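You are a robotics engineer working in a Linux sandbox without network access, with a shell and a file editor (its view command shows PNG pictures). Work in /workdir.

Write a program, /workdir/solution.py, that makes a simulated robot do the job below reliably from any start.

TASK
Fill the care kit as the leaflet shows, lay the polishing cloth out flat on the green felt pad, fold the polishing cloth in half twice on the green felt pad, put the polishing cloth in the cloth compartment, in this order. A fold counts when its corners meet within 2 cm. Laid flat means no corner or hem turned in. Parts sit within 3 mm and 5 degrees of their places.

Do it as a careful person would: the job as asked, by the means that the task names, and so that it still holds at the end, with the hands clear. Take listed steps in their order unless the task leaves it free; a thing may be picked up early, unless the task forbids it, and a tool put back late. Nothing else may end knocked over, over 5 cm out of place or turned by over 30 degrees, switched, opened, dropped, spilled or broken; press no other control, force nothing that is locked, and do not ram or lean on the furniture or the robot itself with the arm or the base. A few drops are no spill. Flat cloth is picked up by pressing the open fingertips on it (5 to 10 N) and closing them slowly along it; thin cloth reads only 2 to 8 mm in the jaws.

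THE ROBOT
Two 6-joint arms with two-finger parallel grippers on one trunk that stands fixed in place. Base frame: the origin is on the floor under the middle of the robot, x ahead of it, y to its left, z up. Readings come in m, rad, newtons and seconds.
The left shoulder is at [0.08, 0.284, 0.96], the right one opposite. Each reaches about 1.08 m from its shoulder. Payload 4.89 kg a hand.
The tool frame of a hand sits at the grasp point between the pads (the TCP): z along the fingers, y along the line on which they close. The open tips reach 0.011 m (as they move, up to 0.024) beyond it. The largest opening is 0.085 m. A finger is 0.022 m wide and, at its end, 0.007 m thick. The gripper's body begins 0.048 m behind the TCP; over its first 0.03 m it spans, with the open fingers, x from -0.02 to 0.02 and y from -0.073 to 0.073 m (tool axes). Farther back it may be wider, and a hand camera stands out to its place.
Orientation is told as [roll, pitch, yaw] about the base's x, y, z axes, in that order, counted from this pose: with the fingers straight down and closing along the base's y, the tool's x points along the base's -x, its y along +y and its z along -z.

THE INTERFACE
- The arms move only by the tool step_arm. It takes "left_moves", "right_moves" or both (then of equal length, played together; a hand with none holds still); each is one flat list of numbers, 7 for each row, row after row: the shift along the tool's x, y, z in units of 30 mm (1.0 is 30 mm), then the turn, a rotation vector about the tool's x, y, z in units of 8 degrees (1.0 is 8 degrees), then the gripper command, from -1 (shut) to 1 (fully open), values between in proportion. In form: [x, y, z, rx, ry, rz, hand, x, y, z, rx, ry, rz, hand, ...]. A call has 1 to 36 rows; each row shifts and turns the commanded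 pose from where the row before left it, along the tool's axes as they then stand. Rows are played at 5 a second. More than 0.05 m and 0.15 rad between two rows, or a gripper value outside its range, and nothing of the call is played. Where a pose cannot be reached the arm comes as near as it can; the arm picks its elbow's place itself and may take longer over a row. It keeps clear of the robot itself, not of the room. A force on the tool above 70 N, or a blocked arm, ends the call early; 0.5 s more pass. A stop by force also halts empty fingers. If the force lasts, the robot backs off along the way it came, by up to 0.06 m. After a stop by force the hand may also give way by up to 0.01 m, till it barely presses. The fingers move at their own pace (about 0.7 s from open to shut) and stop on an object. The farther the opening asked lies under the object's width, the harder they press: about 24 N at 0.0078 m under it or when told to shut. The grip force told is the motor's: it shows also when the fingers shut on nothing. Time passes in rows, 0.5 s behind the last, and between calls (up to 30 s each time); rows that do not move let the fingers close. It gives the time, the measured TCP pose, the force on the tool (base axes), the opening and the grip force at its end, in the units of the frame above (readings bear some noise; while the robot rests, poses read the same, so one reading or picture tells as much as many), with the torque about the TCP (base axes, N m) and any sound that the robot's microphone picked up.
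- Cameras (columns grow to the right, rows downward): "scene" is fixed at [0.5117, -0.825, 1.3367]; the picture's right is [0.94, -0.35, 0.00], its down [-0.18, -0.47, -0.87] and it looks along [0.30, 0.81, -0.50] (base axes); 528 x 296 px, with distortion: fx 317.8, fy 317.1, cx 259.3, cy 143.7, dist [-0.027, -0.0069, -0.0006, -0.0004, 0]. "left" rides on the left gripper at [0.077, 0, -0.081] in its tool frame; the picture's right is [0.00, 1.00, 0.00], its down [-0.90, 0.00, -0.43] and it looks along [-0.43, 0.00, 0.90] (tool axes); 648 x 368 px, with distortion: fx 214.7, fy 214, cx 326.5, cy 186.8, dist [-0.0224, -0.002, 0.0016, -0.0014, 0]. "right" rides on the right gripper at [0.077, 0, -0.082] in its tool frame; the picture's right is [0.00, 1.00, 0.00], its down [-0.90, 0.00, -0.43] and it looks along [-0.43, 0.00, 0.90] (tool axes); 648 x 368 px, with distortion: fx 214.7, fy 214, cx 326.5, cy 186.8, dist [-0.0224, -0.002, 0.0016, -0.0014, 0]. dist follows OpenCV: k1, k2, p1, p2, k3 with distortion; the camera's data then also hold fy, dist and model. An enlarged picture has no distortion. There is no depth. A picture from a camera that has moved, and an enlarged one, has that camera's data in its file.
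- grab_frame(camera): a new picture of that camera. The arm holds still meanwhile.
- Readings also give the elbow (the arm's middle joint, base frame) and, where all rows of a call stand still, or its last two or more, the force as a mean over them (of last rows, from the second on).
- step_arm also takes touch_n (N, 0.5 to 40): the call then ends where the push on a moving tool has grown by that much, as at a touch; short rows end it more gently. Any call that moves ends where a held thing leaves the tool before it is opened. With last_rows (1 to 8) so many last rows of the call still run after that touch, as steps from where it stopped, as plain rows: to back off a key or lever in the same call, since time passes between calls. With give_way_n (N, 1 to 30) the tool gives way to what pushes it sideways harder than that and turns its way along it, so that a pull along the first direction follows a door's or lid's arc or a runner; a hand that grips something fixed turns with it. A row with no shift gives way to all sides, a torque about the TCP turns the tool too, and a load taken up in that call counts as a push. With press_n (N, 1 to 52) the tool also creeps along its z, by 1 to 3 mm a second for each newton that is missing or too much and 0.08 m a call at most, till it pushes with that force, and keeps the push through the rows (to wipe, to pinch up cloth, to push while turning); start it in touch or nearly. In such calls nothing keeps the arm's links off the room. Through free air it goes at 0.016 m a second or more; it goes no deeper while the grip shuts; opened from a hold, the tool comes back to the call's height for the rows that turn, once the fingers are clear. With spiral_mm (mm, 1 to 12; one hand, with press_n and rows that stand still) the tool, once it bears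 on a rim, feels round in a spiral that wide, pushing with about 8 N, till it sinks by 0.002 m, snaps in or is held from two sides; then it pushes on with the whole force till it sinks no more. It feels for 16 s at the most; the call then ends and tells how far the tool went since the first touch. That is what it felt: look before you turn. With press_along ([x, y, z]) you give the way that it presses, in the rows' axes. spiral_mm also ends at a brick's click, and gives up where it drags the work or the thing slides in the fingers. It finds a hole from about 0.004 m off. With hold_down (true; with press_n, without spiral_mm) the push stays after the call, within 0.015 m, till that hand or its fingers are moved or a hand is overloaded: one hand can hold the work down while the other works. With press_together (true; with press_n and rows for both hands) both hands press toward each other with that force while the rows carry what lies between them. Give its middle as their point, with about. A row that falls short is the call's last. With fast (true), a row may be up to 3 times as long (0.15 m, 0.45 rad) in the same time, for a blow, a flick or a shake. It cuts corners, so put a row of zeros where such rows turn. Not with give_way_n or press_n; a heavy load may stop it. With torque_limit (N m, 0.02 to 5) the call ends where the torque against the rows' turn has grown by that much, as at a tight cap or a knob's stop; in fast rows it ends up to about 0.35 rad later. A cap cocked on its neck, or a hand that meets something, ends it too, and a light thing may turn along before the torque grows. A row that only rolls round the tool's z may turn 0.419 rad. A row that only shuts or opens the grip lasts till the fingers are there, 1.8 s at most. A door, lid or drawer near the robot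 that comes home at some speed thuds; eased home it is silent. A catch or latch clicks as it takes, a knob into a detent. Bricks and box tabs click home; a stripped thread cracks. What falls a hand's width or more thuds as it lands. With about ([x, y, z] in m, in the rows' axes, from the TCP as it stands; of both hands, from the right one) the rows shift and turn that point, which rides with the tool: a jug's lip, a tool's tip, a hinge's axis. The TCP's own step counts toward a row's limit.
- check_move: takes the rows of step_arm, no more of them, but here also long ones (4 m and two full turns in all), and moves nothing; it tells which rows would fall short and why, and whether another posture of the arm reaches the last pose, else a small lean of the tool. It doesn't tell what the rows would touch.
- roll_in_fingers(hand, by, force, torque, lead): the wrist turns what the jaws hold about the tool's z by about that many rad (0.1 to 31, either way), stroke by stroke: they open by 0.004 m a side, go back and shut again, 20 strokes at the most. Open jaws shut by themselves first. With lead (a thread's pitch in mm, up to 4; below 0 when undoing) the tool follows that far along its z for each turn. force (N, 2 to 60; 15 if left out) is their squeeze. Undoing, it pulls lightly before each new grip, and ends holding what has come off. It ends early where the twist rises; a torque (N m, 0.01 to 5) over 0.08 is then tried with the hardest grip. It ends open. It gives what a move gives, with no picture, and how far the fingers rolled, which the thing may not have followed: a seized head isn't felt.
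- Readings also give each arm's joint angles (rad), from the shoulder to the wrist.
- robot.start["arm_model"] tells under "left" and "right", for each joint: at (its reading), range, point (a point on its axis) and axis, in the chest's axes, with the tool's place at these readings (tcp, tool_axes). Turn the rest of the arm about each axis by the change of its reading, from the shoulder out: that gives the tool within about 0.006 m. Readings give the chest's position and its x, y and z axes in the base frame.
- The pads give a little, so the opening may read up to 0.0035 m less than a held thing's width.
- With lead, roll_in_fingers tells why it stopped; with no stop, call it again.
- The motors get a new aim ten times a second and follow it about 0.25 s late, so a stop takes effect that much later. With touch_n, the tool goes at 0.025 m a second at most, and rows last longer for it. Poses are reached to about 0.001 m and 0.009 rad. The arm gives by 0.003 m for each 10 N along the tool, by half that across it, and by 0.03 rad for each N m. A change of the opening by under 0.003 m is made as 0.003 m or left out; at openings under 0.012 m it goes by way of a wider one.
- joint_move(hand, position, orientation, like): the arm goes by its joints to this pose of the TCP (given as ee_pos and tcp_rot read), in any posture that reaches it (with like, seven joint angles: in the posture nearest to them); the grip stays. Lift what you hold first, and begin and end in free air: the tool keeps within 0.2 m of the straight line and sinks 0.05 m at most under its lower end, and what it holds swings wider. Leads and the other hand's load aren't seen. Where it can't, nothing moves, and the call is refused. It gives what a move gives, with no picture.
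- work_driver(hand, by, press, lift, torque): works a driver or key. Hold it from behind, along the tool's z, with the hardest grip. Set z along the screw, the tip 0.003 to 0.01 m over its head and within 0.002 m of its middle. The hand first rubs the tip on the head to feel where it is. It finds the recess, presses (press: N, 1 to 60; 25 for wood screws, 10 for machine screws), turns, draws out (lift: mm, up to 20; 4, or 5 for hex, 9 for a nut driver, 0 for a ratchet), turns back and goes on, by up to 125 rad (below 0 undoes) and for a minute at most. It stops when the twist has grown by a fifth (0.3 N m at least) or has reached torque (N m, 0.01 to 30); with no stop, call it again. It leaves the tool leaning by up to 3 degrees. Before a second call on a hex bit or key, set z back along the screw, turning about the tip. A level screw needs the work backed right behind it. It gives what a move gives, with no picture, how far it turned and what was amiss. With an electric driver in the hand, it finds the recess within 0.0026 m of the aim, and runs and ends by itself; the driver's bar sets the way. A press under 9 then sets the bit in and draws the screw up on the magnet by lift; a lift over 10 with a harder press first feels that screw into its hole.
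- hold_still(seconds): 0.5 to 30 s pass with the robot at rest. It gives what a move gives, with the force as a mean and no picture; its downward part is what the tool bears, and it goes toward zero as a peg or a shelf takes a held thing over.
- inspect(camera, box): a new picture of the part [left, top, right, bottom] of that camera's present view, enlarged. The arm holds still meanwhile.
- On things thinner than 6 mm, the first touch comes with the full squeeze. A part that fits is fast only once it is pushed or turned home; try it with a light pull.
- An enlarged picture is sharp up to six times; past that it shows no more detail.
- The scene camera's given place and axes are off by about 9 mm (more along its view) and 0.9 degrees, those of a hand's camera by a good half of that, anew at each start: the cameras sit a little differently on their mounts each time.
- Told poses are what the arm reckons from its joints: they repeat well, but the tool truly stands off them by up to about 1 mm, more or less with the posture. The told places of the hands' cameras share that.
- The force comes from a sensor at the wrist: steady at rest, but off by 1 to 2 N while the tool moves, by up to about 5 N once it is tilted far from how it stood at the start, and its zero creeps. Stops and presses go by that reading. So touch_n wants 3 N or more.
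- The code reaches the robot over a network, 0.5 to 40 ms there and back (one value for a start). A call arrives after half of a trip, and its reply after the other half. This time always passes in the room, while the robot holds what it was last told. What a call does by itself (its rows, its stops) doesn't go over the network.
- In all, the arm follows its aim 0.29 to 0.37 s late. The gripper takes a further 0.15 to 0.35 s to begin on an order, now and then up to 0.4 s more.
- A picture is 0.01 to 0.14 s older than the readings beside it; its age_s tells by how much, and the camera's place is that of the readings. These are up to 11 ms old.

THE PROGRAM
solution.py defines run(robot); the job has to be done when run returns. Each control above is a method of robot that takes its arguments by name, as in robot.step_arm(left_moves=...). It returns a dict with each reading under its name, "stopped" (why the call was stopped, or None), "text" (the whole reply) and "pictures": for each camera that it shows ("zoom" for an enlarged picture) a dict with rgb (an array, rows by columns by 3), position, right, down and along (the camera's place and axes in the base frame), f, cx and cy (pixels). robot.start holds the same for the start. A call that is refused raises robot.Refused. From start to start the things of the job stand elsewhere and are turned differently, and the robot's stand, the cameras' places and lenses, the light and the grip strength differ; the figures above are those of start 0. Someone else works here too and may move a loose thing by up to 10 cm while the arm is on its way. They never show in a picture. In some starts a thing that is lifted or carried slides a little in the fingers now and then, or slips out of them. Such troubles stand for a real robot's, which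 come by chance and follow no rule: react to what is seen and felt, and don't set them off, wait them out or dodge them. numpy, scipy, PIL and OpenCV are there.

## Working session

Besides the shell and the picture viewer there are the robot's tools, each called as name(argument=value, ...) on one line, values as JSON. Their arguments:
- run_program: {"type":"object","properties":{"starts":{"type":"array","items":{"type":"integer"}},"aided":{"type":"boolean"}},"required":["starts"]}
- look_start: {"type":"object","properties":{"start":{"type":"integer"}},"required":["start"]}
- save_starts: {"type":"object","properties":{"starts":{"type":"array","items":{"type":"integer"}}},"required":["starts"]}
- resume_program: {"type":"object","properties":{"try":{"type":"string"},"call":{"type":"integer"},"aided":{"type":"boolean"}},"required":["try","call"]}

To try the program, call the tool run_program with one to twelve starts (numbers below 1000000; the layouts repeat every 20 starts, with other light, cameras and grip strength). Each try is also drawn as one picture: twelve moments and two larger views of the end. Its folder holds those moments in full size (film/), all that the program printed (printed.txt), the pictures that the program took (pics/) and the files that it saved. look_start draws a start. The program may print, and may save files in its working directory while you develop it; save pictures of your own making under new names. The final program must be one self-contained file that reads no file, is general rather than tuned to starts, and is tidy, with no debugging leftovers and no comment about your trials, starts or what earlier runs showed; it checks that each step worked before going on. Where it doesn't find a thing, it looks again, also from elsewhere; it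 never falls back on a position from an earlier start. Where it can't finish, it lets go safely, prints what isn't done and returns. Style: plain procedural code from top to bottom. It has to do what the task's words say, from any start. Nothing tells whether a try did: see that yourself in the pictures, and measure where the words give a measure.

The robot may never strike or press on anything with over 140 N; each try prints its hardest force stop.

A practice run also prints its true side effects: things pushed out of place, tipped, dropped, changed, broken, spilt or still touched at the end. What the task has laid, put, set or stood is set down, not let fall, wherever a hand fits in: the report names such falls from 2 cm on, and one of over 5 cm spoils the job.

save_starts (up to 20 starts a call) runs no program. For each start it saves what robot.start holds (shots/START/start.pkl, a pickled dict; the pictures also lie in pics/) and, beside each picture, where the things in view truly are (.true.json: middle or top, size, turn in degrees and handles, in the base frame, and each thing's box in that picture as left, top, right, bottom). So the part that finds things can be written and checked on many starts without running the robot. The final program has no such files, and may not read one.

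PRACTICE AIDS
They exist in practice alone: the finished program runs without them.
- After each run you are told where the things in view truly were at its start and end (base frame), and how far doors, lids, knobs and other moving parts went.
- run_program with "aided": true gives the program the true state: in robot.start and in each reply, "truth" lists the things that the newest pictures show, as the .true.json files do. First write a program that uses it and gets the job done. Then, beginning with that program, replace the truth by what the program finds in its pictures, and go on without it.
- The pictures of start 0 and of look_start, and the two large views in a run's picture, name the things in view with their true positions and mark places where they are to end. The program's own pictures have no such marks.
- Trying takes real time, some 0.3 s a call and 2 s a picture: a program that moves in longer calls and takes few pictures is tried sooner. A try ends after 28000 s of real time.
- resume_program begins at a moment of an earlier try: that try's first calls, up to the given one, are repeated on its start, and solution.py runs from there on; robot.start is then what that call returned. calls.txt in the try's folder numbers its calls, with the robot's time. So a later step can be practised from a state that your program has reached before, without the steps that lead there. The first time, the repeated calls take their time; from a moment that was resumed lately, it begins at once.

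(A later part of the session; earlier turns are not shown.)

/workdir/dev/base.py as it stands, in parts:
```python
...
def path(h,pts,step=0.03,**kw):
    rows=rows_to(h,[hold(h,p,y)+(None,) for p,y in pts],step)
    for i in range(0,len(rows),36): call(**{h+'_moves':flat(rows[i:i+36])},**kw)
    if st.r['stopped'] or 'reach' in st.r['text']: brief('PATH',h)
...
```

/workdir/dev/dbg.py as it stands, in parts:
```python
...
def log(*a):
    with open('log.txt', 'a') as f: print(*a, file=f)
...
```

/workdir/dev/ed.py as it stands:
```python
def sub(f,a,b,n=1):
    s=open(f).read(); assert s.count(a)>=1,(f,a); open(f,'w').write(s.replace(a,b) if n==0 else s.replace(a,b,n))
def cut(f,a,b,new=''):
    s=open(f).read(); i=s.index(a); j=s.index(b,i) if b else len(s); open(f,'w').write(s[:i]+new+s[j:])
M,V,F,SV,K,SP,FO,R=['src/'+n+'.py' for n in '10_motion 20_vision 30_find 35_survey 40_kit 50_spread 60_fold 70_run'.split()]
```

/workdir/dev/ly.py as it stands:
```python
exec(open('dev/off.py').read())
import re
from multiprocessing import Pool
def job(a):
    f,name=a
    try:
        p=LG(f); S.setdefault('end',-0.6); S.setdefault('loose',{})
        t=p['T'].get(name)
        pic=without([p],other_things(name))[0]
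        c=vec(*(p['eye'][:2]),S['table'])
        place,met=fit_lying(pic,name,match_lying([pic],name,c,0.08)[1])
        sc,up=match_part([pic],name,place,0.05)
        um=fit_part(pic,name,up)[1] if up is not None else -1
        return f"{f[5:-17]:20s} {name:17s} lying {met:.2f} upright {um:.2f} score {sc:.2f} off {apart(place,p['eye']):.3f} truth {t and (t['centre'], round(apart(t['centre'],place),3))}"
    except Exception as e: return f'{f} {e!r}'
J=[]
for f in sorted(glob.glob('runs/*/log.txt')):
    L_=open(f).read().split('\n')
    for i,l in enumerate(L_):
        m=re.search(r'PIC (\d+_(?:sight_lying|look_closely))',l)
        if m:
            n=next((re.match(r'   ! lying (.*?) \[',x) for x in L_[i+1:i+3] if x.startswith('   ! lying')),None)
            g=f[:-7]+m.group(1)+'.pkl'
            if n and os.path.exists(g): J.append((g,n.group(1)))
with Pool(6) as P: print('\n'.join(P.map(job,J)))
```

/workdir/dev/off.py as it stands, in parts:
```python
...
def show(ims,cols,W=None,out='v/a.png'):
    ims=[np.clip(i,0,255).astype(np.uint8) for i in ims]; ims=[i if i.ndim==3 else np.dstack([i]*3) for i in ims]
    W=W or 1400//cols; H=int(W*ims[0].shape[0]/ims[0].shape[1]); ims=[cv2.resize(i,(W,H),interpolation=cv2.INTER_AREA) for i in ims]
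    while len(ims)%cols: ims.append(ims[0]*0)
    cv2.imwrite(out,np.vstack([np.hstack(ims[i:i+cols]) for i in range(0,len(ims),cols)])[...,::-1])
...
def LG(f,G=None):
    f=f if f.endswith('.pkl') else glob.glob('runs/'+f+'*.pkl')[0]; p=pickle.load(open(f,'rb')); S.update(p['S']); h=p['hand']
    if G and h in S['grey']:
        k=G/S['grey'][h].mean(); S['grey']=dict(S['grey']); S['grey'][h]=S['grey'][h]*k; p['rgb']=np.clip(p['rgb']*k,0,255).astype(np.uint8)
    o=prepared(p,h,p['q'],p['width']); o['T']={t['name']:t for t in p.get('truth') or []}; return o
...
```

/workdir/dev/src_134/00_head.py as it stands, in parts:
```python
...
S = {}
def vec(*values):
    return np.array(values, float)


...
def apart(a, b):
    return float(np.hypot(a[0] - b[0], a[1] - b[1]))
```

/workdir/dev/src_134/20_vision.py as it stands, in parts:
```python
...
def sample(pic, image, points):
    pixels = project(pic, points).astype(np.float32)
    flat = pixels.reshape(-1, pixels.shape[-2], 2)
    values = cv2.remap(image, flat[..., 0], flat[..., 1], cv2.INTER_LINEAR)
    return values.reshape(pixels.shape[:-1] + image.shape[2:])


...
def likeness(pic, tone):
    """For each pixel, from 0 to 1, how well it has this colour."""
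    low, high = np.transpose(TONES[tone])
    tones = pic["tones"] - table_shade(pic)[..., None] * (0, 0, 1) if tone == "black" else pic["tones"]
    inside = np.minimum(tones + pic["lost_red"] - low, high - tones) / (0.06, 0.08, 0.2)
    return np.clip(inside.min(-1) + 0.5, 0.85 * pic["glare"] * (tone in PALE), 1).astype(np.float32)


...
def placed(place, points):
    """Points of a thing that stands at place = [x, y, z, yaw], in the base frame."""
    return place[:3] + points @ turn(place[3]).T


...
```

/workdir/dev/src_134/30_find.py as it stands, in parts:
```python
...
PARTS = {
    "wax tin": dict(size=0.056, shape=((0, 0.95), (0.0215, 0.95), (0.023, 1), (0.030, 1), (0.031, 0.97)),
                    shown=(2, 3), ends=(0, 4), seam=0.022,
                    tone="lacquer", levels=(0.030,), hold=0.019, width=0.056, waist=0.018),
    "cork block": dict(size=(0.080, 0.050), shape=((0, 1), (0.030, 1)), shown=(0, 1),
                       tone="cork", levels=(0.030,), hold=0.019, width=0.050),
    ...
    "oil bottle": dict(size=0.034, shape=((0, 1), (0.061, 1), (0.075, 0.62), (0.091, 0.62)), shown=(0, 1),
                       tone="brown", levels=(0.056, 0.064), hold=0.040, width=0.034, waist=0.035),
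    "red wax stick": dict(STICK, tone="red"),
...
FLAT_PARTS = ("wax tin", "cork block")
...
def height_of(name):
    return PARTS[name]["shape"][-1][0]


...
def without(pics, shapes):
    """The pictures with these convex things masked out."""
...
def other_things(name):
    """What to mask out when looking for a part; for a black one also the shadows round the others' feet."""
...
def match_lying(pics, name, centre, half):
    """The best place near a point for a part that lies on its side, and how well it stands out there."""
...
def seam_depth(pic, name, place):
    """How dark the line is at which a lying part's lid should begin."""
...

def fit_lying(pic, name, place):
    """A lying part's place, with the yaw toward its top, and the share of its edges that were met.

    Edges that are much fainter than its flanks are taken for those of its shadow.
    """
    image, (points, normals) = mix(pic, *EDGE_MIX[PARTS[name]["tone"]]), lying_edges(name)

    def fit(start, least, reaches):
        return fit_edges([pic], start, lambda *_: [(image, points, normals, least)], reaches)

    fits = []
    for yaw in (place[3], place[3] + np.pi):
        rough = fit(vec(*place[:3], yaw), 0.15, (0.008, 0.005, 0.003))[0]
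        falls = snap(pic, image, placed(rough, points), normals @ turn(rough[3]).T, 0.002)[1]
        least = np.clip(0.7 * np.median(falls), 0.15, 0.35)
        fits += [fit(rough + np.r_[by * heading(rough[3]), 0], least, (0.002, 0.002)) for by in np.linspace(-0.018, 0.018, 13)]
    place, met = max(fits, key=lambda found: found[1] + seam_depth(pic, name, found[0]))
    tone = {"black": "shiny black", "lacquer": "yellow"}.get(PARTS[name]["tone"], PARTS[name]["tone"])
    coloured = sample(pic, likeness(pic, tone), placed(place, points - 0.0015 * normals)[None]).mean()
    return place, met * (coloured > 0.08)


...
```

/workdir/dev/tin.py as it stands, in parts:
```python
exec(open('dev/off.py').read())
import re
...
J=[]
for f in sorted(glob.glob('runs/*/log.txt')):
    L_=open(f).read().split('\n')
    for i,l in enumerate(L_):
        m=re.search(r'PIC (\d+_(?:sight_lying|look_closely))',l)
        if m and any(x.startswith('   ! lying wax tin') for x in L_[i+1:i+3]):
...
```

View /workdir/v/a.png

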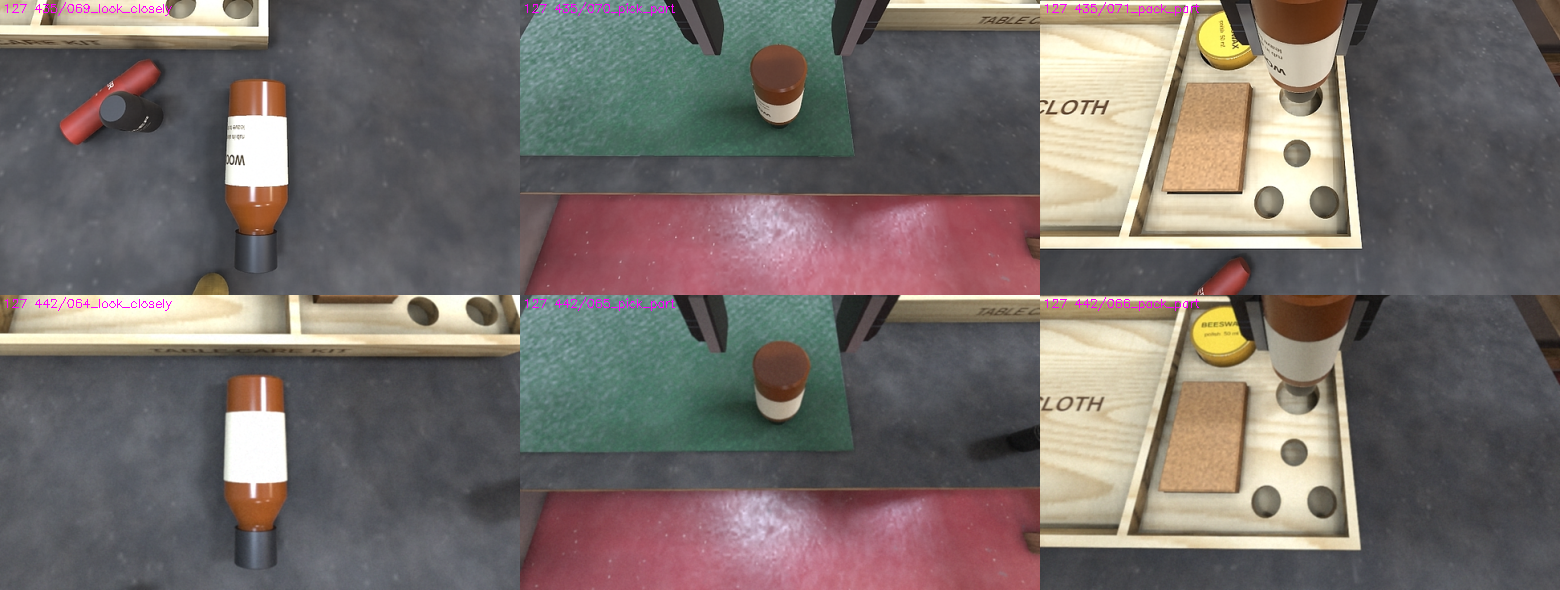

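```bash
cd /workdir && python3 - <<'EOF'
exec(open('dev/ed.py').read())
sub(F,'''tone="brown", levels=(0.056, 0.064), hold=0.040, width=0.034, waist=0.035),''','''tone="brown", levels=(0.056, 0.064), hold=0.040, width=0.034, waist=0.035, shoulder=(0.063, 0.072)),''')
sub(F,'''def fit_lying(pic''','''def shoulder_tone(pic, name, place):
    """How much of the part's colour there is where a lying bottle's shoulder should be."""
    if "shoulder" not in PARTS[name]:
        return 0.0
    part = PARTS[name]
    points = [(x - height_of(name) / 2, y, 0.85 * part["size"]) for x in np.linspace(*part["shoulder"], 7) for y in (-0.006, 0.006)]
    return sample(pic, likeness(pic, part["tone"]), placed(place, np.array(points))[None]).mean()


def fit_lying(pic''')
sub(F,'''    place, met = max(fits, key=lambda found: found[1] + seam_depth(pic, name, found[0]))
''','''    place, met = max(fits, key=lambda found: found[1] + seam_depth(pic, name, found[0]) + 0.4 * shoulder_tone(pic, name, found[0]))
''')
s=open('dev/ly.py').read().replace("if n and os.path.exists(g)","if n and os.path.exists(g) and sys.argv[1] in n.group(1)").replace("lying {met:.2f}","lying {met:.2f} sh {shoulder_tone(pic,name,place):.2f} yaw {place[3]:.2f}")
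open('dev/ly.py','w').write(s)
EOF
time python3 dev/ly.py bottle
```

```text
103_start130/02      oil bottle        lying 0.18 sh 0.51 yaw 0.06 upright 1.00 score 0.30 off 0.020 truth ([0.675, -0.259, 0.786], 0.009)
103_start130/02      oil bottle        lying 0.12 sh 0.50 yaw 0.52 upright 1.00 score 0.29 off 0.034 truth ([0.672, -0.258, 0.786], 0.028)
103_start307/03      oil bottle        lying 0.18 sh 0.64 yaw 0.48 upright 0.93 score 0.33 off 0.026 truth ([0.778, -0.431, 0.786], 0.01)
105_start142/07      oil bottle        lying 0.68 sh 1.00 yaw 1.82 upright 0.49 score 0.46 off 0.007 truth ([0.657, -0.014, 0.757], 0.002)
117_start344/02      oil bottle        lying 0.72 sh 1.00 yaw 3.34 upright 0.33 score 0.35 off 0.022 truth ([0.604, -0.307, 0.757], 0.001)
124_start413/02      oil bottle        lying 0.68 sh 1.00 yaw 5.61 upright 0.46 score 0.39 off 0.012 truth ([0.668, -0.387, 0.757], 0.001)
125_start421/036     oil bottle        lying 0.07 sh 0.60 yaw 3.46 upright 1.00 score 0.33 off 0.019 truth ([0.733, -0.316, 0.786], 0.01)
126_start421/023     oil bottle        lying 0.10 sh 0.55 yaw 3.57 upright 1.00 score 0.32 off 0.018 truth ([0.734, -0.317, 0.786], 0.01)
126_start425/113     oil bottle        lying 0.68 sh 1.00 yaw 1.39 upright 0.36 score 0.49 off 0.004 truth ([0.728, 0.034, 0.76], 0.004)
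126_start425/119     oil bottle        lying 0.17 sh 0.50 yaw 0.10 upright 1.00 score 0.32 off 0.017 truth ([0.654, 0.005, 0.789], 0.012)
126_start427/029     oil bottle        lying 0.21 sh 0.57 yaw 0.08 upright 0.92 score 0.36 off 0.032 truth ([0.78, -0.436, 0.786], 0.011)
126_start428/066     oil bottle        lying 0.66 sh 1.00 yaw 3.34 upright 0.57 score 0.35 off 0.013 truth ([0.755, -0.371, 0.757], 0.001)
127_start435/069     oil bottle        lying 0.68 sh 1.00 yaw 3.14 upright 0.49 score 0.39 off 0.012 truth ([0.69, -0.433, 0.757], 0.001)
127_start437/042     oil bottle        lying 0.32 sh 0.64 yaw 0.02 upright 1.00 score 0.34 off 0.042 truth ([0.829, -0.46, 0.786], 0.012)
127_start440/057     oil bottle        lying 0.13 sh 0.43 yaw 0.22 upright 0.85 score 0.32 off 0.033 truth ([0.785, -0.305, 0.786], 0.031)
127_start442/064     oil bottle        lying 0.67 sh 1.00 yaw 3.14 upright 0.49 score 0.37 off 0.013 truth ([0.748, -0.222, 0.757], 0.001)
real	0m8.276s
user	0m13.576s
sys	0m1.249s
```

```bash
cd /workdir && cat > dev/ly2.py <<'EOF'
exec(open('dev/off.py').read())
import re
from multiprocessing import Pool
def job(a):
    f,name=a
    try:
        p=LG(f); S.setdefault('end',-0.6); S.setdefault('loose',{})
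        pic=without([p],other_things(name))[0]
        c=vec(*(p['eye'][:2]),S['table'])
        place,met=fit_lying(pic,name,match_lying([pic],name,c,0.08)[1])
        if met<=(0.73 if name in FLAT_PARTS else 0.6) or apart(place,p['eye'])>0.025: return None
        x,y=np.meshgrid(np.linspace(0.05,-0.05,200),np.linspace(0.03,-0.03,120),indexing='ij')
        im=np.ascontiguousarray(sample(p,p['rgb'],placed(place,np.stack([x,y,x*0+PARTS[name]['size']/2],-1)))).astype(np.uint8)
        cv2.putText(im,f[5:8]+' '+f[14:21],(2,10),0,0.35,(255,0,255)); cv2.putText(im,'%.2f'%met,(2,195),0,0.35,(255,0,255)); return im
    except Exception as e: return None
J=[]
for f in sorted(glob.glob('runs/*/log.txt')):
    L_=open(f).read().split('\n')
    for i,l in enumerate(L_):
        m=re.search(r'PIC (\d+_(?:sight_lying|look_closely))',l)
        if m:
            n=next((re.match(r'   ! lying (.*?) \[',x) for x in L_[i+1:i+3] if x.startswith('   ! lying')),None)
            g=f[:-7]+m.group(1)+'.pkl'
            if n and os.path.exists(g) and 'bottle' not in n.group(1): J.append((g,n.group(1)))
J.sort(key=lambda j:j[1])
with Pool(6) as P: ims=[i for i in P.map(job,J) if i is not None]
print(len(ims)); show(ims,14,120)
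EOF
python3 dev/ly2.py
```

```text
84
```

View /workdir/v/a.png

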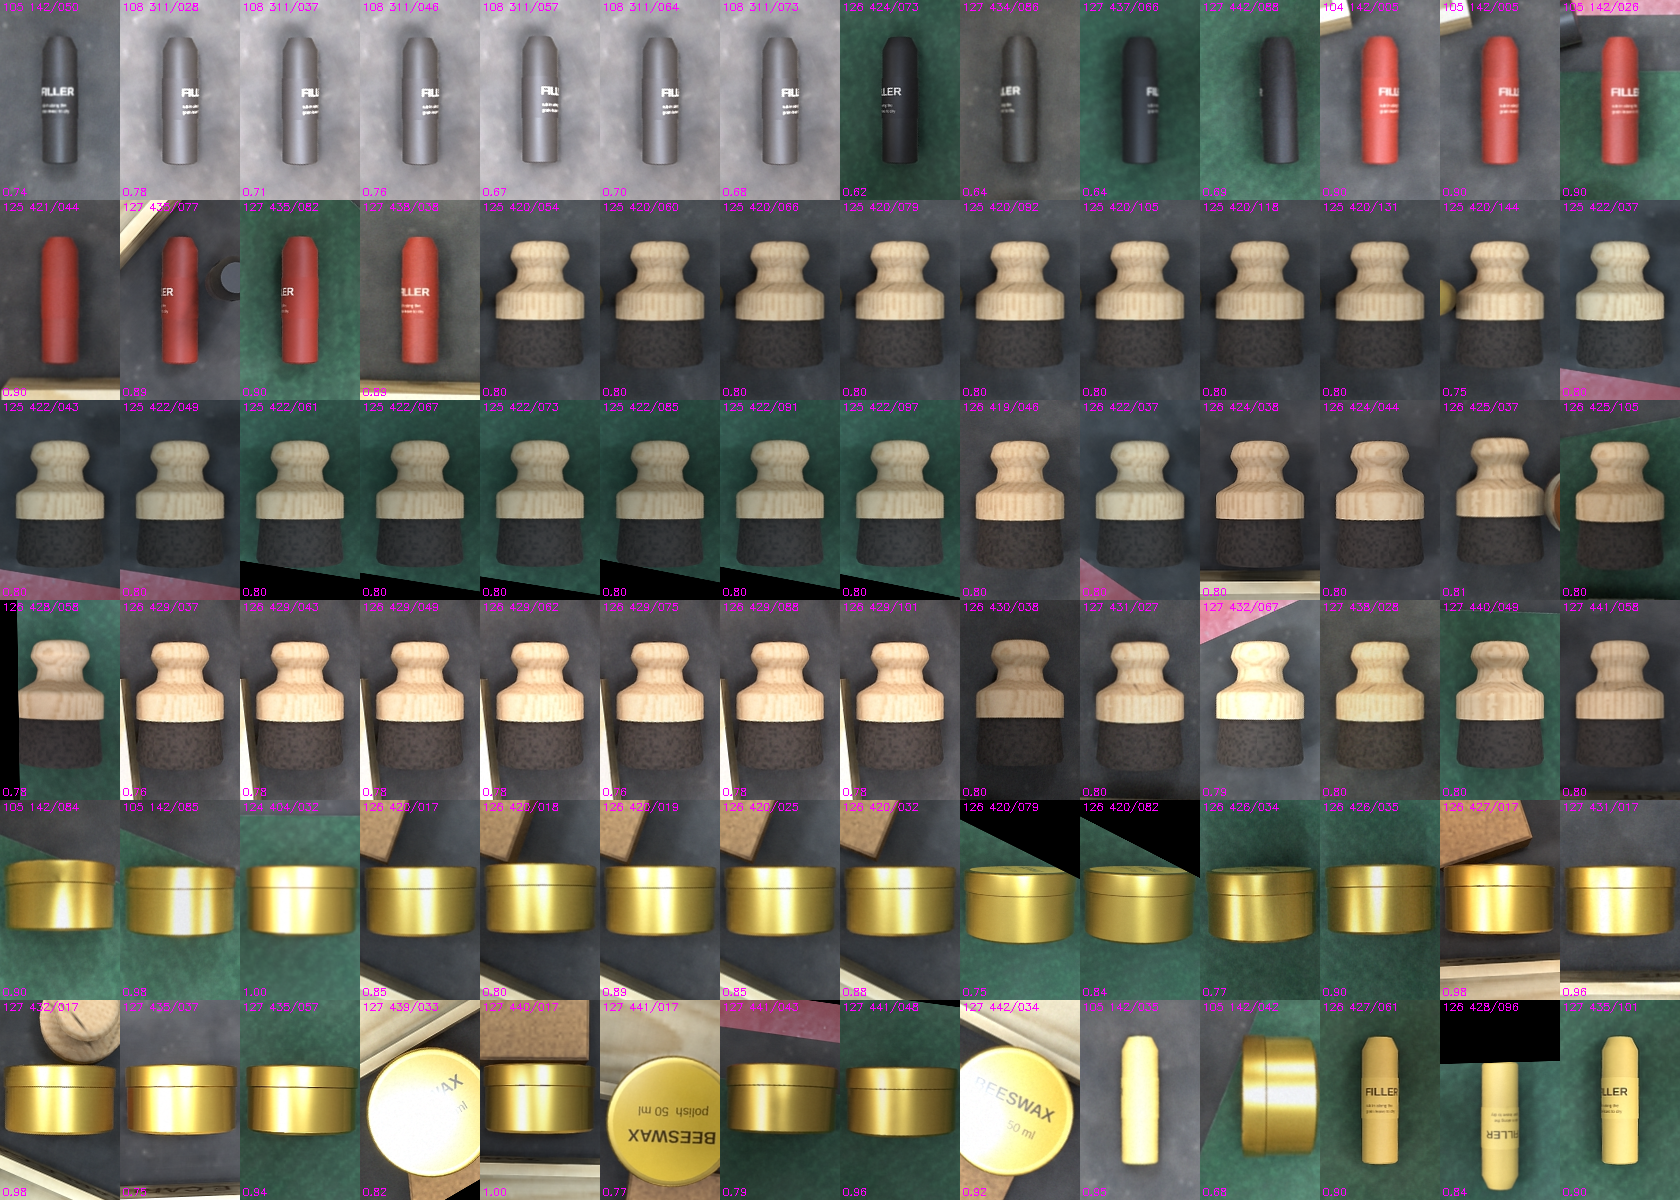

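```bash
cd /workdir && cat src/20_vision.py src/35_survey.py
```

```text
# ---------------------------------------------------------------- pictures and geometry

# How far a hand camera may sit off its told place (m) and axes (rad).
MOUNT_SPREAD = vec(0.003, 0.003, 0.008, 0.006, 0.006, 0.006)

# Colours as ranges of log(red / green), log(green / blue) and log(brightness), against the table's grey.
TONES = {
    "felt": ((-2.0, -0.13), (-0.1, 0.6), (-1.0, 2.0)),
    "pine": ((-0.04, 0.22), (0.10, 0.50), (0.45, 3.0)),
    "shaded pine": ((-0.04, 0.16), (0.06, 0.52), (-0.1, 3.0)),
    "beech": ((0.06, 0.32), (0.17, 0.48), (0.55, 3.0)),
    "cork": ((0.17, 0.42), (0.27, 0.48), (0.45, 3.0)),
    "lacquer": ((-0.10, 0.185), (0.35, 3.0), (0.3, 3.0)),
    "yellow": ((-0.10, 0.30), (0.43, 3.0), (0.15, 3.0)),
    "brown": ((0.28, 1.00), (0.33, 2.0), (-0.3, 0.80)),
    "red": ((0.50, 2.00), (-0.02, 0.40), (-0.2, 2.0)),
    "black": ((-0.20, 0.25), (-0.20, 0.28), (-4.0, -0.48)),
    "shiny black": ((-0.30, 0.25), (-0.40, 0.12), (-4.0, 0.45)),
    "cloth": ((0.02, 0.45), (0.28, 3.0), (-0.9, 3.0)),
    "cloth on pine": ((-0.05, 0.45), (0.48, 3.0), (-0.9, 3.0)),
    "table": ((-0.10, 0.12), (-0.10, 0.12), (-0.9, 0.45)),
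}

# The colours that may be behind a patch that is burnt out to white.
PALE = ("beech", "cork", "lacquer")


def aimed(pic, mount):
    """The picture with its camera's place and axes corrected by a mount error."""
    axes = np.column_stack([pic["right"], pic["down"], pic["along"]])
    focal = vec(pic["f"], pic.get("fy", pic["f"]))
    return dict(pic, eye=pic["position"] + axes @ mount[:3], focal=focal,
                axes=axes @ Rotation.from_rotvec(mount[3:]).as_matrix())


def distorted(pic, xy):
    k1, k2, p1, p2, k3 = pic.get("dist", (0, 0, 0, 0, 0))
    x, y = xy[..., 0], xy[..., 1]
    r2 = np.minimum(x * x + y * y, 4.0)
    k = 1 + r2 * (k1 + r2 * (k2 + r2 * k3))
    return np.stack([x * k + 2 * p1 * x * y + p2 * (r2 + 2 * x * x),
                     y * k + 2 * p2 * x * y + p1 * (r2 + 2 * y * y)], -1)


def project(pic, points):
    local = (points - pic["eye"]) @ pic["axes"]
    xy = local[..., :2] / np.maximum(local[..., 2:], 1e-3)
    return distorted(pic, xy) * pic["focal"] + (pic["cx"], pic["cy"])


def rays(pic, pixels):
    seen = (np.asarray(pixels, float) - (pic["cx"], pic["cy"])) / pic["focal"]
    xy = seen
    for _ in range(6):
        xy = xy + seen - distorted(pic, xy)
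    return np.concatenate([xy, np.ones_like(xy[..., :1])], -1) @ pic["axes"].T


def on_level(pic, pixels, z):
    """Where the lines of sight through these pixels meet the height z."""
    ray = rays(pic, pixels)
    return pic["eye"] + ray * ((z - pic["eye"][2]) / np.minimum(ray[..., 2], -1e-3))[..., None]


def sample(pic, image, points):
    pixels = project(pic, points).astype(np.float32)
    flat = pixels.reshape(-1, pixels.shape[-2], 2)
    values = cv2.remap(image, flat[..., 0], flat[..., 1], cv2.INTER_LINEAR)
    return values.reshape(pixels.shape[:-1] + image.shape[2:])


def grid(centre, half, z, cell):
    """Points of a level square; rows run along x and columns along y."""
    steps = np.arange(-round(half / cell), round(half / cell) + 1) * cell
    x, y = np.meshgrid(centre[0] + steps, centre[1] + steps, indexing="ij")
    return np.stack([x, y, np.full_like(x, z)], -1)


def box_corners(low, high):
    return np.array([(x, y, z) for x in (low[0], high[0]) for y in (low[1], high[1]) for z in (low[2], high[2])])


def blot(pic, mask, points):
    pixels = np.clip(project(pic, points), -5000, 5000)
    cv2.fillConvexPoly(mask, cv2.convexHull(np.round(pixels).astype(np.int32)), 0)


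def table_grey(pixels):
    """The table's colour as a camera shows it. A warm or cool cast leaves green midway between red and blue."""
    red, green, blue = np.log(pixels).T
    grey = np.median(pixels[np.abs(green - (red + blue) / 2) < 0.08], 0)
    for _ in range(2):
        shares = pixels / grey
        plain = (np.ptp(shares, axis=1) < 0.3 * shares.mean(1)) & (shares[:, 1] < 1.12 * shares[:, 0])
        grey = np.median(pixels[plain], 0)
    return grey


def prepared(pic, hand, q, width):
    """A hand camera's picture, with its colours balanced and a mask of what the fingers leave free."""
    pic = aimed(pic, S["mount"][hand])
    free = np.ones(pic["rgb"].shape[:2], np.float32)
    for low, high in finger_boxes(width):
        for side in (1, -1):
            corners = box_corners(np.subtract(low, 0.003), np.add(high, 0.003)) * (1, side, 1)
            blot(pic, free, q[:3] + corners @ tool_axes(q).T)
    colour = cv2.GaussianBlur(pic["rgb"].astype(np.float32), (0, 0), 0.7) + 4
    light = colour.mean(-1)
    dim = (free > 0) & (light > 30) & (light < 140)
    if hand not in S["grey"]:
        S["grey"][hand] = table_grey(colour[dim])
    relative = np.log(colour / S["grey"][hand])
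    tones = np.dstack([relative[..., 0] - relative[..., 1], relative[..., 1] - relative[..., 2], relative.max(-1)])
    plain = dim & (np.abs(tones[..., :2]).max(-1) < 0.08)
    level = np.median(tones[..., 2][plain]) if plain.mean() > 0.03 else 0.0
    tones[..., 2] -= level
    burnt_out = colour[..., :2] > 250
    tones[..., :2] = np.where(burnt_out, np.maximum(tones[..., :2], (0.08, 0.14)), tones[..., :2])
    lost_red = (burnt_out[..., :1] & ~burnt_out[..., 1:]) * np.float32((0.15, 0, 0))
    balanced = np.exp(relative - level).astype(np.float32)
    return dict(pic, free=free, tones=tones.astype(np.float32), lost_red=lost_red, glare=burnt_out.all(-1),
                balanced=balanced, hand=hand)


def table_shade(pic):
    """How much brighter the table is round each pixel than it is on the whole."""
    hues, light = pic["tones"][::4, ::4, :2], pic["tones"][::4, ::4, 2]
    plain = (np.abs(hues).max(-1) < 0.12) * (np.abs(light - 0.1) < 0.6) * pic["free"][::4, ::4]
    total, share = (ndimage.gaussian_filter(layer, 0.023 * pic["f"]) for layer in (plain * light, plain))
    return cv2.resize(total / (share + 0.02), pic["free"].shape[::-1])


def likeness(pic, tone):
    """For each pixel, from 0 to 1, how well it has this colour."""
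    low, high = np.transpose(TONES[tone])
    tones = pic["tones"] - table_shade(pic)[..., None] * (0, 0, 1) if tone == "black" else pic["tones"]
    inside = np.minimum(tones + pic["lost_red"] - low, high - tones) / (0.06, 0.08, 0.2)
    return np.clip(inside.min(-1) + 0.5, 0.85 * pic["glare"] * (tone in PALE), 1).astype(np.float32)


def mix(pic, red, green, blue):
    return pic["balanced"] @ np.float32((red, green, blue))


def look(hand, at=None, size=None):
    """A picture from a hand; with a point and a size (m), an enlarged one of that place."""
    if at is None:
        pic = S["robot"].grab_frame(camera=hand)["pictures"][hand]
    else:
        q = here(hand)
        axes = tool_axes(q)
        eye, view, lens, (rows, columns, _) = S["camera"][hand]
        camera = dict(lens, position=q[:3] + axes @ eye)
        camera.update(zip(("right", "down", "along"), (axes @ view).T))
        camera = aimed(camera, S["mount"][hand])
        rim = project(camera, at + size / 2 * np.array([heading(a) for a in np.arange(8) * np.pi / 4]))
        low = np.clip(rim.min(0), 0, (columns - 60, rows - 40))
        high = np.clip(rim.max(0), low + (60, 40), (columns, rows))
        pic = S["robot"].inspect(camera=hand, box=[int(v) for v in (*low, *high)])["pictures"]["zoom"]
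    return prepared(pic, hand, here(hand), opening(hand))


def plan_view(pics, tone, centre, half, heights, cell, unseen=0.0, strict=False):
    """Map of where a colour stands at these heights; if strict, in every picture that sees the place."""
    least, total, count = 1.0, 0.0, 0
    for pic in pics:
        image = np.dstack([likeness(pic, tone) * pic["free"], pic["free"]])
        layer = np.mean([sample(pic, image, grid(centre, half, z, cell)) for z in heights], 0)
        seen = layer[..., 1] > 0.45
        share = layer[..., 0] / np.maximum(layer[..., 1], 0.85)
        least, total, count = np.minimum(least, np.where(seen, share, 1)), total + seen * share, count + seen
    mean = total / np.maximum(count, 1)
    return np.where(count > 0, (least + mean) / 2 * (count / len(pics)) ** 0.6 if strict else mean, unseen)


def best_match(plan, centre, cell, size, yaws, border, allowed=None):
    """Where a disc (size: diameter) or rectangle (size: two sides) stands out best on a map."""
    reach = int((np.linalg.norm(size) / 2 + border) / cell) + 2
    local = grid((0, 0), reach * cell, 0, cell)
    best = (-1.0, None, 0.0)
    for yaw in yaws:
        if np.size(size) == 1:
            beyond = np.linalg.norm(local, axis=-1) - size / 2
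        else:
            beyond = (np.abs(local @ turn(yaw))[..., :2] - np.divide(size, 2)).max(-1)
        inside, ring = beyond < 0, (beyond > 0) & (beyond < border)
        kernel = (inside / inside.sum() - ring / ring.sum()).astype(np.float32)
        score = cv2.filter2D(plan.astype(np.float32), -1, kernel, borderType=cv2.BORDER_CONSTANT)
        if allowed is not None:
            score[~allowed] = -1
        index = np.unravel_index(score.argmax(), score.shape)
        if score[index] > best[0]:
            best = (float(score[index]), centre[:2] + (vec(*index) - plan.shape[0] // 2) * cell, yaw)
    return best


def snap(pic, image, points, normals, reach):
    """Along each normal, the offset at which the image falls most steeply, and by how much."""
    offsets = np.linspace(-reach, reach, 41)
    lines = points[:, None] + offsets[None, :, None] * normals[:, None]
    profile = sample(pic, image, lines)
    pixel = np.linalg.norm(points - pic["eye"], axis=1).mean() / pic["focal"][0]
    slope = -ndimage.gaussian_filter1d(profile, max(1.0, 0.7 * pixel / (reach / 20)), order=1, mode="nearest")
    best = np.clip(slope.argmax(1), 1, 39)
    index = np.arange(len(points))
    before, peak, after = slope[index, best - 1], slope[index, best], slope[index, best + 1]
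    fine = np.clip(0.5 * (before - after) / np.minimum(before - 2 * peak + after, -1e-9), -1, 1)
    span = int(np.clip(2.5 * pixel / (reach / 20), 4, 15))
    fall = profile[index, np.maximum(best - span, 0)] - profile[index, np.minimum(best + span, 40)]
    usable = (sample(pic, pic["free"], lines).min(1) > 0.99) & (best > 1) & (best < 39)
    return offsets[best] + fine * reach / 20, np.where(usable, fall, 0.0)


def rectangle_edges(centre, size, z, spacing=0.008, margin=0.004):
    """Points along a level rectangle, with their outward normals."""
    points, normals = [], []
    for k in range(4):
        out, along = heading(k * QUARTER), heading((k + 1) * QUARTER)
        half = size[(k + 1) % 2] / 2 - margin
        for t in np.linspace(-half, half, int(2 * half / spacing) + 2):
            points.append(at_height(centre, z) + out * size[k % 2] / 2 + along * t)
            normals.append(out)
    return np.array(points), np.array(normals)


def circle_edges(centre, diameter, z, count=24):
    normals = np.array([heading(a) for a in np.arange(count) * 2 * np.pi / count])
    return at_height(centre, z) + normals * diameter / 2, normals


def placed(place, points):
    """Points of a thing that stands at place = [x, y, z, yaw], in the base frame."""
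    return place[:3] + points @ turn(place[3]).T


def block_outline(pic, place, size, spacing=0.008):
    """The edges of a block that stand out against the table: its top's far ones and its foot's near ones."""
    points, normals = rectangle_edges((0, 0), size, size[2], spacing)
    facing = ((pic["eye"] - placed(place, points)) * (normals @ turn(place[3]).T)).sum(1) > 0
    points[facing, 2] = 0
    return points, normals


def fit_edges(pics, place, model, reaches, free=(0, 1, 3), mount_too=False):
    """Move a thing's model till its edges lie on those in the pictures.

    model(pic, place) lists (image, points, normals, least fall) in the thing's own frame. With
    mount_too, the camera's mount error is fitted as well. Returns the place and the share of
    the edge points that were met.
    """
    place, free, hand = np.array(place, float), list(free), pics[0]["hand"]
    mount, met = S["mount"][hand], 0.0
    for reach in reaches:
        found, asked = [], 0
        for pic in pics:
            pic = aimed(pic, mount)
            for image, points, normals, least in model(pic, place):
                world, outward = placed(place, points), normals @ turn(place[3]).T
                offset, fall = snap(pic, image, world, outward, reach)
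                good = fall > least
                asked += (good | (sample(pic, pic["free"] * ~pic["glare"], world[None])[0] > 0.99)).sum()
                pixels = project(pic, world + offset[:, None] * outward)
                found.append((pic, points[good], normals[good], pixels[good]))
        if sum(len(f[1]) for f in found) < 8:
            return place, 0.0

        def misfit(x):
            trial = place.copy()
            trial[free] = x[:len(free)]
            out = []
            for pic, points, normals, pixels in found:
                world = placed(trial, points)
                seen = on_level(aimed(pic, x[len(free):] if mount_too else mount), pixels, world[:, 2])
                out.append(((seen - world) * (normals @ turn(trial[3]).T)).sum(1))
            return np.concatenate(out)

        x = np.r_[place[free], mount] if mount_too else place[free]
        prior = np.r_[np.zeros(len(free)), 0.0015 / MOUNT_SPREAD][:len(x)]
        error = misfit(x)
        slopes = np.column_stack([(misfit(x + 1e-4 * e) - error) / 1e-4 for e in np.eye(len(x))])
        change = np.zeros(len(x))
        for scale in np.geomspace(reach, max(reach / 8, 0.0005), 8):
            weight = 1 / (1 + ((error + slopes @ change) / scale) ** 2) ** 2
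            normal = slopes.T @ (slopes * weight[:, None]) + np.diag(prior ** 2 + 1e-6)
            change = -np.linalg.solve(normal, slopes.T @ (weight * error) + prior ** 2 * x)
        x = x + change
        place[free] = x[:len(free)]
        mount = x[len(free):] if mount_too else mount
        met = (np.abs(misfit(x)) < 0.0012).sum() / max(asked, 1)
    S["mount"][hand] = mount
    return place, met


# ---------------------------------------------------------------- getting to know the bench

TOUCH_GAP = 0.0016


class Stuck(Exception):
    """The job cannot go on."""


def view_pose(hand, place, x, y, z, yaw=0.0, lean=0.0):
    return reachable(hand, placed(place, vec(x, y, z)), place[3] + yaw, lean * heading(place[3])[:2])


def look_down(hand, spot, height, size):
    """An enlarged picture of a place from straight above it, with the fingers shut."""
    move(hand, reachable(hand, vec(spot[0] + 0.1 * (0.3 - height), spot[1], S["table"] + height)), step=0.048, width=0)
    return look(hand, spot, size)


def park(hand):
    """Take a hand up and off to its own side."""
    q = here(hand)
    high = max(q[2], S["table"] + 0.2)
    side = S["pad"][1] + (0.36 if hand == "left" else -0.5)
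    rest = pose(vec(S["edge"], side, S["table"] + 0.25))
    if not move(hand, reachable(hand, at_height(q, high), q[3]), rest, step=0.048):
        move(hand, rest, step=0.048)


def sight_pad():
    pic = prepared(S["robot"].start["pictures"]["left"], "left", here("left"), opening("left"))
    for y, lean in ((0.2, (0, 0)), (0.3, (0.3, -0.3)), (0.4, (0.3, 0.3))):
        pad = find_pad(pic, 0.75)
        if pad is not None:
            return pad
        move("left", pose(vec(0.65, y, 1.1), 0, lean), width=0)
        S["grey"].clear()
        pic = look("left")
    raise Stuck("the felt pad was not found")


def feel_table():
    """The table's height, from a touch on the pad."""
    spot = placed(S["pad"], vec(-0.06, 0.05, 0))
    move("left", pose(spot + 0.04 * UP), step=0.048)
    move("left", pose(spot - 0.05 * UP), step=0.005, touch_n=3)
    if not touched():
        raise Stuck("the felt pad is not where it was seen")
    return here("left")[2] - PAD_SIZE[2] - TOUCH_GAP


def sight_tray(near):
    """The tray's place, seen from above a point or else from both sides of it."""
    for aside in (0.0, -0.15, 0.15):
        move("right", view_pose("right", vec(*near[:2], S["table"], 0), -0.15, aside, 0.24, 0, -0.1), step=0.048)
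        tray = find_tray([look("right")], near, 0.25)
        if tray is not None:
            return tray
    raise Stuck("the tray was not found")


def bench_middle():
    return S["tray"][:3] + (-0.08, -0.05, 0)


def overview(aside=0.0):
    """Three pictures of the table's front part, from which the loose parts are placed.

    Pictures from aside are also taken from farther forward, where they show the foot of the tray's wall.
    """
    pics = []
    tray = vec(*S["tray"][:3], 0)
    for y in sorted((0.08, -0.08, -0.24), key=lambda y: abs(tray[1] + y - here("right")[1])):
        q = view_pose("right", tray, 1.8 * abs(aside) - 0.15, y + aside, 0.22, 3 * aside, -0.2 - 2.5 * abs(aside))
        move("right", q, step=0.048, width=0)
        pics.append(look("right"))
    if S["end"] is None:
        start = vec(S["edge"] + 0.12, tray[1] - 0.18, S["table"])
        end = table_ends(pics, start, vec(0, -1, 0), np.linspace(-0.1, 0.1, 21), 90)
        S["end"] = start[1] - (end or 0.4)
    spot_parts(pics, bench_middle(), 0.45)
    return pics


def look_closely(spot, aside=(0, 0)):
    """An enlarged picture of a place on the bench, with the right hand's camera above it or off to a side."""
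    move("right", reachable("right", at_height(spot, S["table"] + 0.145) + (0.077 + aside[0], aside[1], 0)),
         step=0.048, width=0)
    return look("right", spot[:3], 0.2)


def sight_lying(pics, name):
    """The place of a part that has fallen on its side, or None.

    What looks like it is seen again from right above, where an upright part cannot pass for a lying one.
    """
    pics = without(pics, other_things(name))
    for _ in range(3):
        score, place = match_lying(pics, name, bench_middle(), 0.45)
        if score < 0.22:
            break
        pics = without(pics, [lying_points(name, place)])
        for _ in range(2):
            pic = without([look_closely(place)], other_things(name))[0]
            place, met = fit_lying(pic, name, match_lying([pic], name, place, 0.08)[1])
            score, upright = match_part([pic], name, place, 0.05)
            if score > 0.1 and fit_part(pic, name, upright)[1] > max(met, 0.85):
                S["loose"][name] = upright
                return None
            if met < 0.55:
                break
            if met > (0.73 if name in FLAT_PARTS else 0.6) and apart(place, pic["eye"]) < 0.025:
                return place
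    return None


def calibrate(pics, place, model, reaches):
    """Fit a thing's place and the camera's mount error together, from new first guesses till the edges are met."""
    hand, fits = pics[0]["hand"], []
    for shift in [np.zeros(3)] + [0.014 * heading(k * QUARTER / 2) for k in range(8)]:
        S["mount"][hand] = np.zeros(6)
        fits.append((*fit_edges(pics, place + (*shift, 0), model, reaches, mount_too=True), S["mount"][hand]))
        if fits[-1][1] > 0.75:
            break
    place, _, S["mount"][hand] = max(fits, key=lambda fit: fit[1])
    return place


def survey():
    """Find the pad, the table and the tray, and with them how the hand cameras truly sit."""
    S.update(packed=[], loose={}, tray=None, end=None)
    S["pad"] = sight_pad()
    move("left", view_pose("left", S["pad"], -0.06, 0, 0.24), step=0.048, width=0)
    S["grey"].clear()
    pics = {"left": [look("left")], "right": []}
    again = find_pad(pics["left"][0], S["pad"][2])
    S["pad"] = S["pad"] if again is None else again
    S["pad"][2] = S["table"] = feel_table()
    move("left", shifted(here("left"), 0.1 * UP), step=0.048)
    S["grip"]["right"] = 0
    S["tray"] = sight_tray(S["pad"][:3] + (0.05, -0.4, 0))
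    for left, right in (((-0.04, 0.02, 0.22, 1.4), (-0.03, -0.10, 0.13, 1.4)),
                        ((-0.08, 0.10, 0.12, 0, 0.5), (-0.06, -0.08, 0.24, 0, 0.45)),
                        ((-0.04, 0.00, 0.22, -1.5), (-0.03, -0.13, 0.13, -1.4))):
        follow({"left": [view_pose("left", S["pad"], *left)], "right": [view_pose("right", S["tray"], *right)]}, 0.048)
        for hand in HANDS:
            pics[hand].append(look(hand))
    S["pad"] = calibrate(pics["left"], S["pad"], pad_model, (0.035, 0.016, 0.008, 0.004))
    S["tray"] = calibrate(pics["right"], S["tray"], tray_model, (0.016, 0.008, 0.004, 0.003))
    rim = placed(S["pad"], vec(-PAD_SIZE[0] / 2, 0, 0))
    corrected = [aimed(pic, S["mount"]["left"]) for pic in pics["left"]]
    margin = table_ends(corrected, rim, vec(-1, 0, 0), np.linspace(-0.15, 0.15, 31), 10)
    if margin is None:
        raise Stuck("the table's front edge was not found")
    S["edge"] = rim[0] - margin
    park("left")
```

```bash
cd /workdir && cat src/50_spread.py; cat src/*.py > /tmp/s.py; awk 'length>120' /tmp/s.py | wc -l; python3 -m pyflakes /tmp/s.py 2>&1 | head
```

```text
# ---------------------------------------------------------------- laying the cloth out

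SIDE = 0.294
CELL = 0.001
SNAG_FORCE = 6


def pad_top():
    return S["table"] + PAD_SIZE[2]


def cloth_points(pic, centre, half, z, in_tray=False, past_edge=-0.002):
    """The cloth as points a millimetre apart at the height z; none if it is not there."""
    pics = without([pic], packed_shapes() + ([] if in_tray else [tray_points(0.004)]))
    plan = plan_view(pics, "cloth on pine" if in_tray else "cloth", centre, half, [z], CELL)
    cells = grid(centre, half, z, CELL)
    labels, _ = ndimage.label(ndimage.binary_closing((plan > 0.5) & (cells[..., 0] > S["edge"] - past_edge)))
    sizes = np.bincount(labels.ravel())
    sizes[0] = 0
    return cells[(sizes > max(0.4 * sizes.max(), 0.003 / CELL ** 2))[labels]]


def area(points):
    return len(points) * CELL ** 2


def farthest(points, way):
    return points[(points @ way).argmax()]


def leftward(way):
    return np.cross(UP, way)


def corners_of(points):
    """The cloth's corners, anticlockwise from the far left one, and the width of the bluntest."""
    skew = wrap(np.radians(cv2.minAreaRect(points[:, :2].astype(np.float32) * 1000)[2]), QUARTER)
    corners, blunt = [], 0.0
    for k in range(4):
        way = heading(skew + (k + 0.5) * QUARTER)
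        corners.append(farthest(points, way))
        blunt = max(blunt, np.ptp(points[(points - corners[-1]) @ way > -0.005] @ leftward(way)))
    return np.array(corners), blunt


def sight_cloth():
    """The cloth, wherever it lies on the bench."""
    for x, y in ((-0.05, 0.28), (-0.05, 0.0), (0.0, 0.5)):
        move("left", view_pose("left", S["pad"], x, y, 0.27), step=0.048, width=0)
        points = cloth_points(look("left"), here("left")[:3], 0.5, S["table"] + 0.01)
        if len(points):
            return points
    raise Stuck("the cloth was not found")


def holds_cloth(hand):
    return 0.0007 < opening(hand) < 0.009


def clamped(hands, thickest):
    """Whether the jaws have shut on cloth no thicker than this. Where a stiff fold blocks them, they shut anew."""
    for _ in range(3):
        blocked = [hand for hand in hands if opening(hand) >= thickest]
        if blocked:
            set_grip(blocked, max(opening(hand) for hand in blocked) + 0.006)
            set_grip(blocked, 0)
    return all(0.0007 < opening(hand) < thickest for hand in hands)


def grasp_tip(heap):
    """Take the raised corner of the heap by its faces, with the left hand."""
    outward, pitch = heading(np.radians(-139)), np.radians(38)
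    near = farthest(heap, outward) - 0.04 * outward
    close = cloth_points(look_down("left", near, 0.14, 0.2), near, 0.12, S["table"] + 0.009)
    if not len(close):
        return False
    tip = farthest(close, outward)
    yaw = bearing(heap.mean(0) - tip) + 0.1
    spot = at_height(tip, S["table"] + 0.011 * np.sin(pitch) + 0.002) + 0.011 * heading(yaw)
    q = pose(spot, yaw, pitch * heading(yaw)[:2])
    back = shifted(q, -0.04 * heading(yaw) + 0.005 * UP)
    move("left", shifted(back, 0.06 * UP), back, width=0.028)
    move("left", q, step=0.01)
    set_grip(["left"], 0)
    return clamped(["left"], 0.009)


def corner_pose(spot, yaw, slant):
    """The left hand's pose with a corner in it; the slant lets the cloth's diagonal hang straight."""
    return reachable("left", spot, yaw, -slant * heading(yaw)[:2])


def hang_before_edge(y, yaw):
    """Lift the held cloth clear and let it down before the table's edge."""
    x, low, high, start = S["edge"], S["table"] + 0.025, S["table"] + 0.38, here("left")
    lifted = 0.9 * at_height(start, S["table"] + 0.13) + 0.1 * vec(x, y, high)
    move("left", reachable("left", lifted, start[3], start[4:] / 2),
         pose(vec(x + 0.1, (start[1] + y) / 2, high), (start[3] + yaw) / 2),
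         corner_pose(vec(x - 0.12, y, high), yaw, 0.8), corner_pose(vec(x - 0.12, y, low + 0.125), yaw, 0.8), step=0.035)
    move("left", corner_pose(vec(x - 0.035, y, low), yaw, 0.8), step=0.02)


def drag(way):
    """Draw the held cloth along a way. Where it catches on the table's edge, lift it free and go on."""
    for slope in (0.7, 1.0, 1.3, 1.5):
        move("left", *way, step=0.005, touch_n=SNAG_FORCE)
        q = here("left")
        if not touched() or apart(q, way[-1]) < 0.012:
            break
        span = max(q[0] - S["edge"], 0.03)
        freeing = [shifted(q, vec(span * np.cos(a) - span, 0, span * np.sin(a))) for a in (0.5 * slope, slope)]
        move("left", shifted(q, vec(-0.012, 0, 0.005)), *freeing, step=0.02)
        move("left", shifted(freeing[1], 0.02 * vec(np.cos(slope), 0, np.sin(slope))), step=0.005, touch_n=SNAG_FORCE)
        move("left", freeing[0], shifted(q, vec(-0.012, 0, 0)), step=0.02)
        way = [p for p in way if apart(p, way[-1]) < apart(q, way[-1])]
    return holds_cloth("left") and apart(here("left"), way[-1]) < 0.012


def drawn_cloth():
    """The cloth that the left hand draws along, as points about that hand."""
    return cloth_points(look("right"), S["pad"][:3] + (0, 0.08, 0), 0.36, pad_top()) - here("left")[:3]


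def draw_onto_pad(yaw):
    """Draw the held cloth over the table's edge, which opens it, and swing it round square onto the pad."""
    arc = [placed(S["pad"], vec(0.118, -0.118, PAD_SIZE[2] + 0.012))]
    for k in range(8):
        arc.insert(0, at_height(arc[0] - 0.036 * heading((k - 7.5) * np.pi / 32 - 0.87), S["table"] + 0.02))
    hang_before_edge(arc[0][1], yaw)
    straight = [corner_pose(vec(S["edge"] + 0.12, *arc[0][1:]), yaw, 0.8), corner_pose(arc[0], yaw, 0.5)]
    if not drag(straight):
        return False
    wings = drawn_cloth()[:, 1]
    if min(-wings.min(initial=0), wings.max(initial=0)) < 0.155:
        return False
    swing = [corner_pose(arc[k], yaw - k * np.pi / 32, 0.5 - 0.05 * k) for k in range(1, 9)]
    return drag(swing) and area(drawn_cloth()) > 0.6 * SIDE ** 2


def let_go(hands, width=0.03):
    set_grip(hands, width)
    follow({hand: [shifted(here(hand), 0.08 * UP - 0.015 * tool_axes(here(hand))[:, 2])] for hand in hands}, 0.03)


def lay_corner_down():
    """Set the held corner down and stroke it flat. False if it clung to the fingers, which then hold it again."""
    S["one layer"] = min(opening("left"), 0.0015)
    q, ahead = here("left"), heading(-QUARTER / 2)
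    low = shifted(q, 0.008 * ahead + (pad_top() + 0.008 - q[2]) * UP)
    way = [low, shifted(low, 0.016 * ahead + 0.005 * UP), shifted(low, 0.03 * ahead + 0.006 * UP),
           shifted(low, 0.02 * ahead + 0.08 * UP)]
    follow({"left": [reachable("left", p[:3], p[3], p[4:]) for p in way]}, 0.008, widths=[0, 0.032, 0.032, 0.032])
    set_grip(["left"], 0)
    if holds_cloth("left"):
        return False
    stroke(q[:3] - 0.014 * ahead, 0.015 * ahead)
    return True


def stroke(spot, shift):
    """Press the shut fingertips on the cloth and slide it along with them."""
    hand = "left" if spot[1] > S["pad"][1] or spot[0] > S["pad"][0] else "right"
    if hand == "right":
        move("left", pose(vec(S["edge"] + 0.1, S["pad"][1] + 0.2, S["table"] + 0.28)), step=0.048)
    q = reachable(hand, at_height(spot, pad_top()) + shift + 0.02 * UP)
    q = shifted(q, -shift - 0.02 * UP)
    move(hand, reachable(hand, q[:3] + 0.1 * UP), shifted(q, 0.015 * UP), width=0)
    move(hand, shifted(q, -0.008 * UP), step=0.004, touch_n=3)
    q = shifted(here(hand), -0.0015 * UP)
    move(hand, q, shifted(q, shift), step=0.006)
    move(hand, shifted(q, shift + 0.01 * UP), reachable(hand, q[:3] + shift + 0.1 * UP))
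    if hand == "right":
        watch_pad()


def squared(corners):
    """Where the corners of the smooth cloth belong. A diagonal that is taut already stays as it lies."""
    half = SIDE / np.sqrt(2)
    taut = [k for k in range(4) if apart(corners[k], corners[k - 2]) > 2 * half - 0.008] or list(range(4))
    middle = corners[taut].mean(0)
    out = unit(sum(turn(-k * QUARTER) @ (corners[k] - middle) for k in taut))
    return np.array([middle + half * turn(k * QUARTER) @ out for k in range(4)])


def on_pad(points, margin):
    return np.abs((points - S["pad"][:3]) @ turn(S["pad"][3]))[:, :2].max() < PAD_SIZE[0] / 2 + margin


def smoothed_corners():
    """Stroke the pleats out of the cloth. Returns its corners if it then lies flat on the pad, else None."""
    for strokes_left in (3, 2, 1, 0):
        points = cloth_points(look_down("left", S["pad"][:3], 0.3, 0.5), S["pad"][:3], 0.26, pad_top() + 0.001)
        if area(points) < 0.75 * SIDE ** 2:
            return None
        corners, blunt = corners_of(points)
        lacks = squared(corners) - corners
        slack = np.linalg.norm(lacks, axis=1)
        if slack.max() < (0.006 if strokes_left > 1 else 0.01):
            return corners if blunt < 0.022 and area(points) > 0.93 * SIDE ** 2 and on_pad(corners, 0.015) else None
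        for k in np.flatnonzero(slack > 0.005) if strokes_left else ():
            stroke(corners[k] + 0.03 * unit(points.mean(0) - corners[k]), lacks[k] + 0.002 * unit(lacks[k]))
    return None


def watch_pad():
    """Put the right hand where its camera sees the pad and the left arm has room."""
    move("right", pose(vec(S["edge"] + 0.02, S["pad"][1] - 0.22, S["table"] + 0.28), 0, (0, 0.35)), step=0.048, width=0)


def spread_cloth():
    """Lay the heap out flat on the pad. Returns the cloth's corners."""
    watch_pad()
    for _ in range(4):
        if grasp_tip(sight_cloth()):
            break
        let_go(["left"])
    else:
        raise Stuck("no corner of the cloth could be taken")
    for attempt in range(6):
        if draw_onto_pad(QUARTER if attempt % 2 else 0.2 - QUARTER) and lay_corner_down():
            break
    else:
        raise Stuck("the cloth did not open")
    corners = smoothed_corners()
    if corners is None:
        raise Stuck("the cloth does not lie flat")
    return corners


14
python3.13: No module named pyflakes
```

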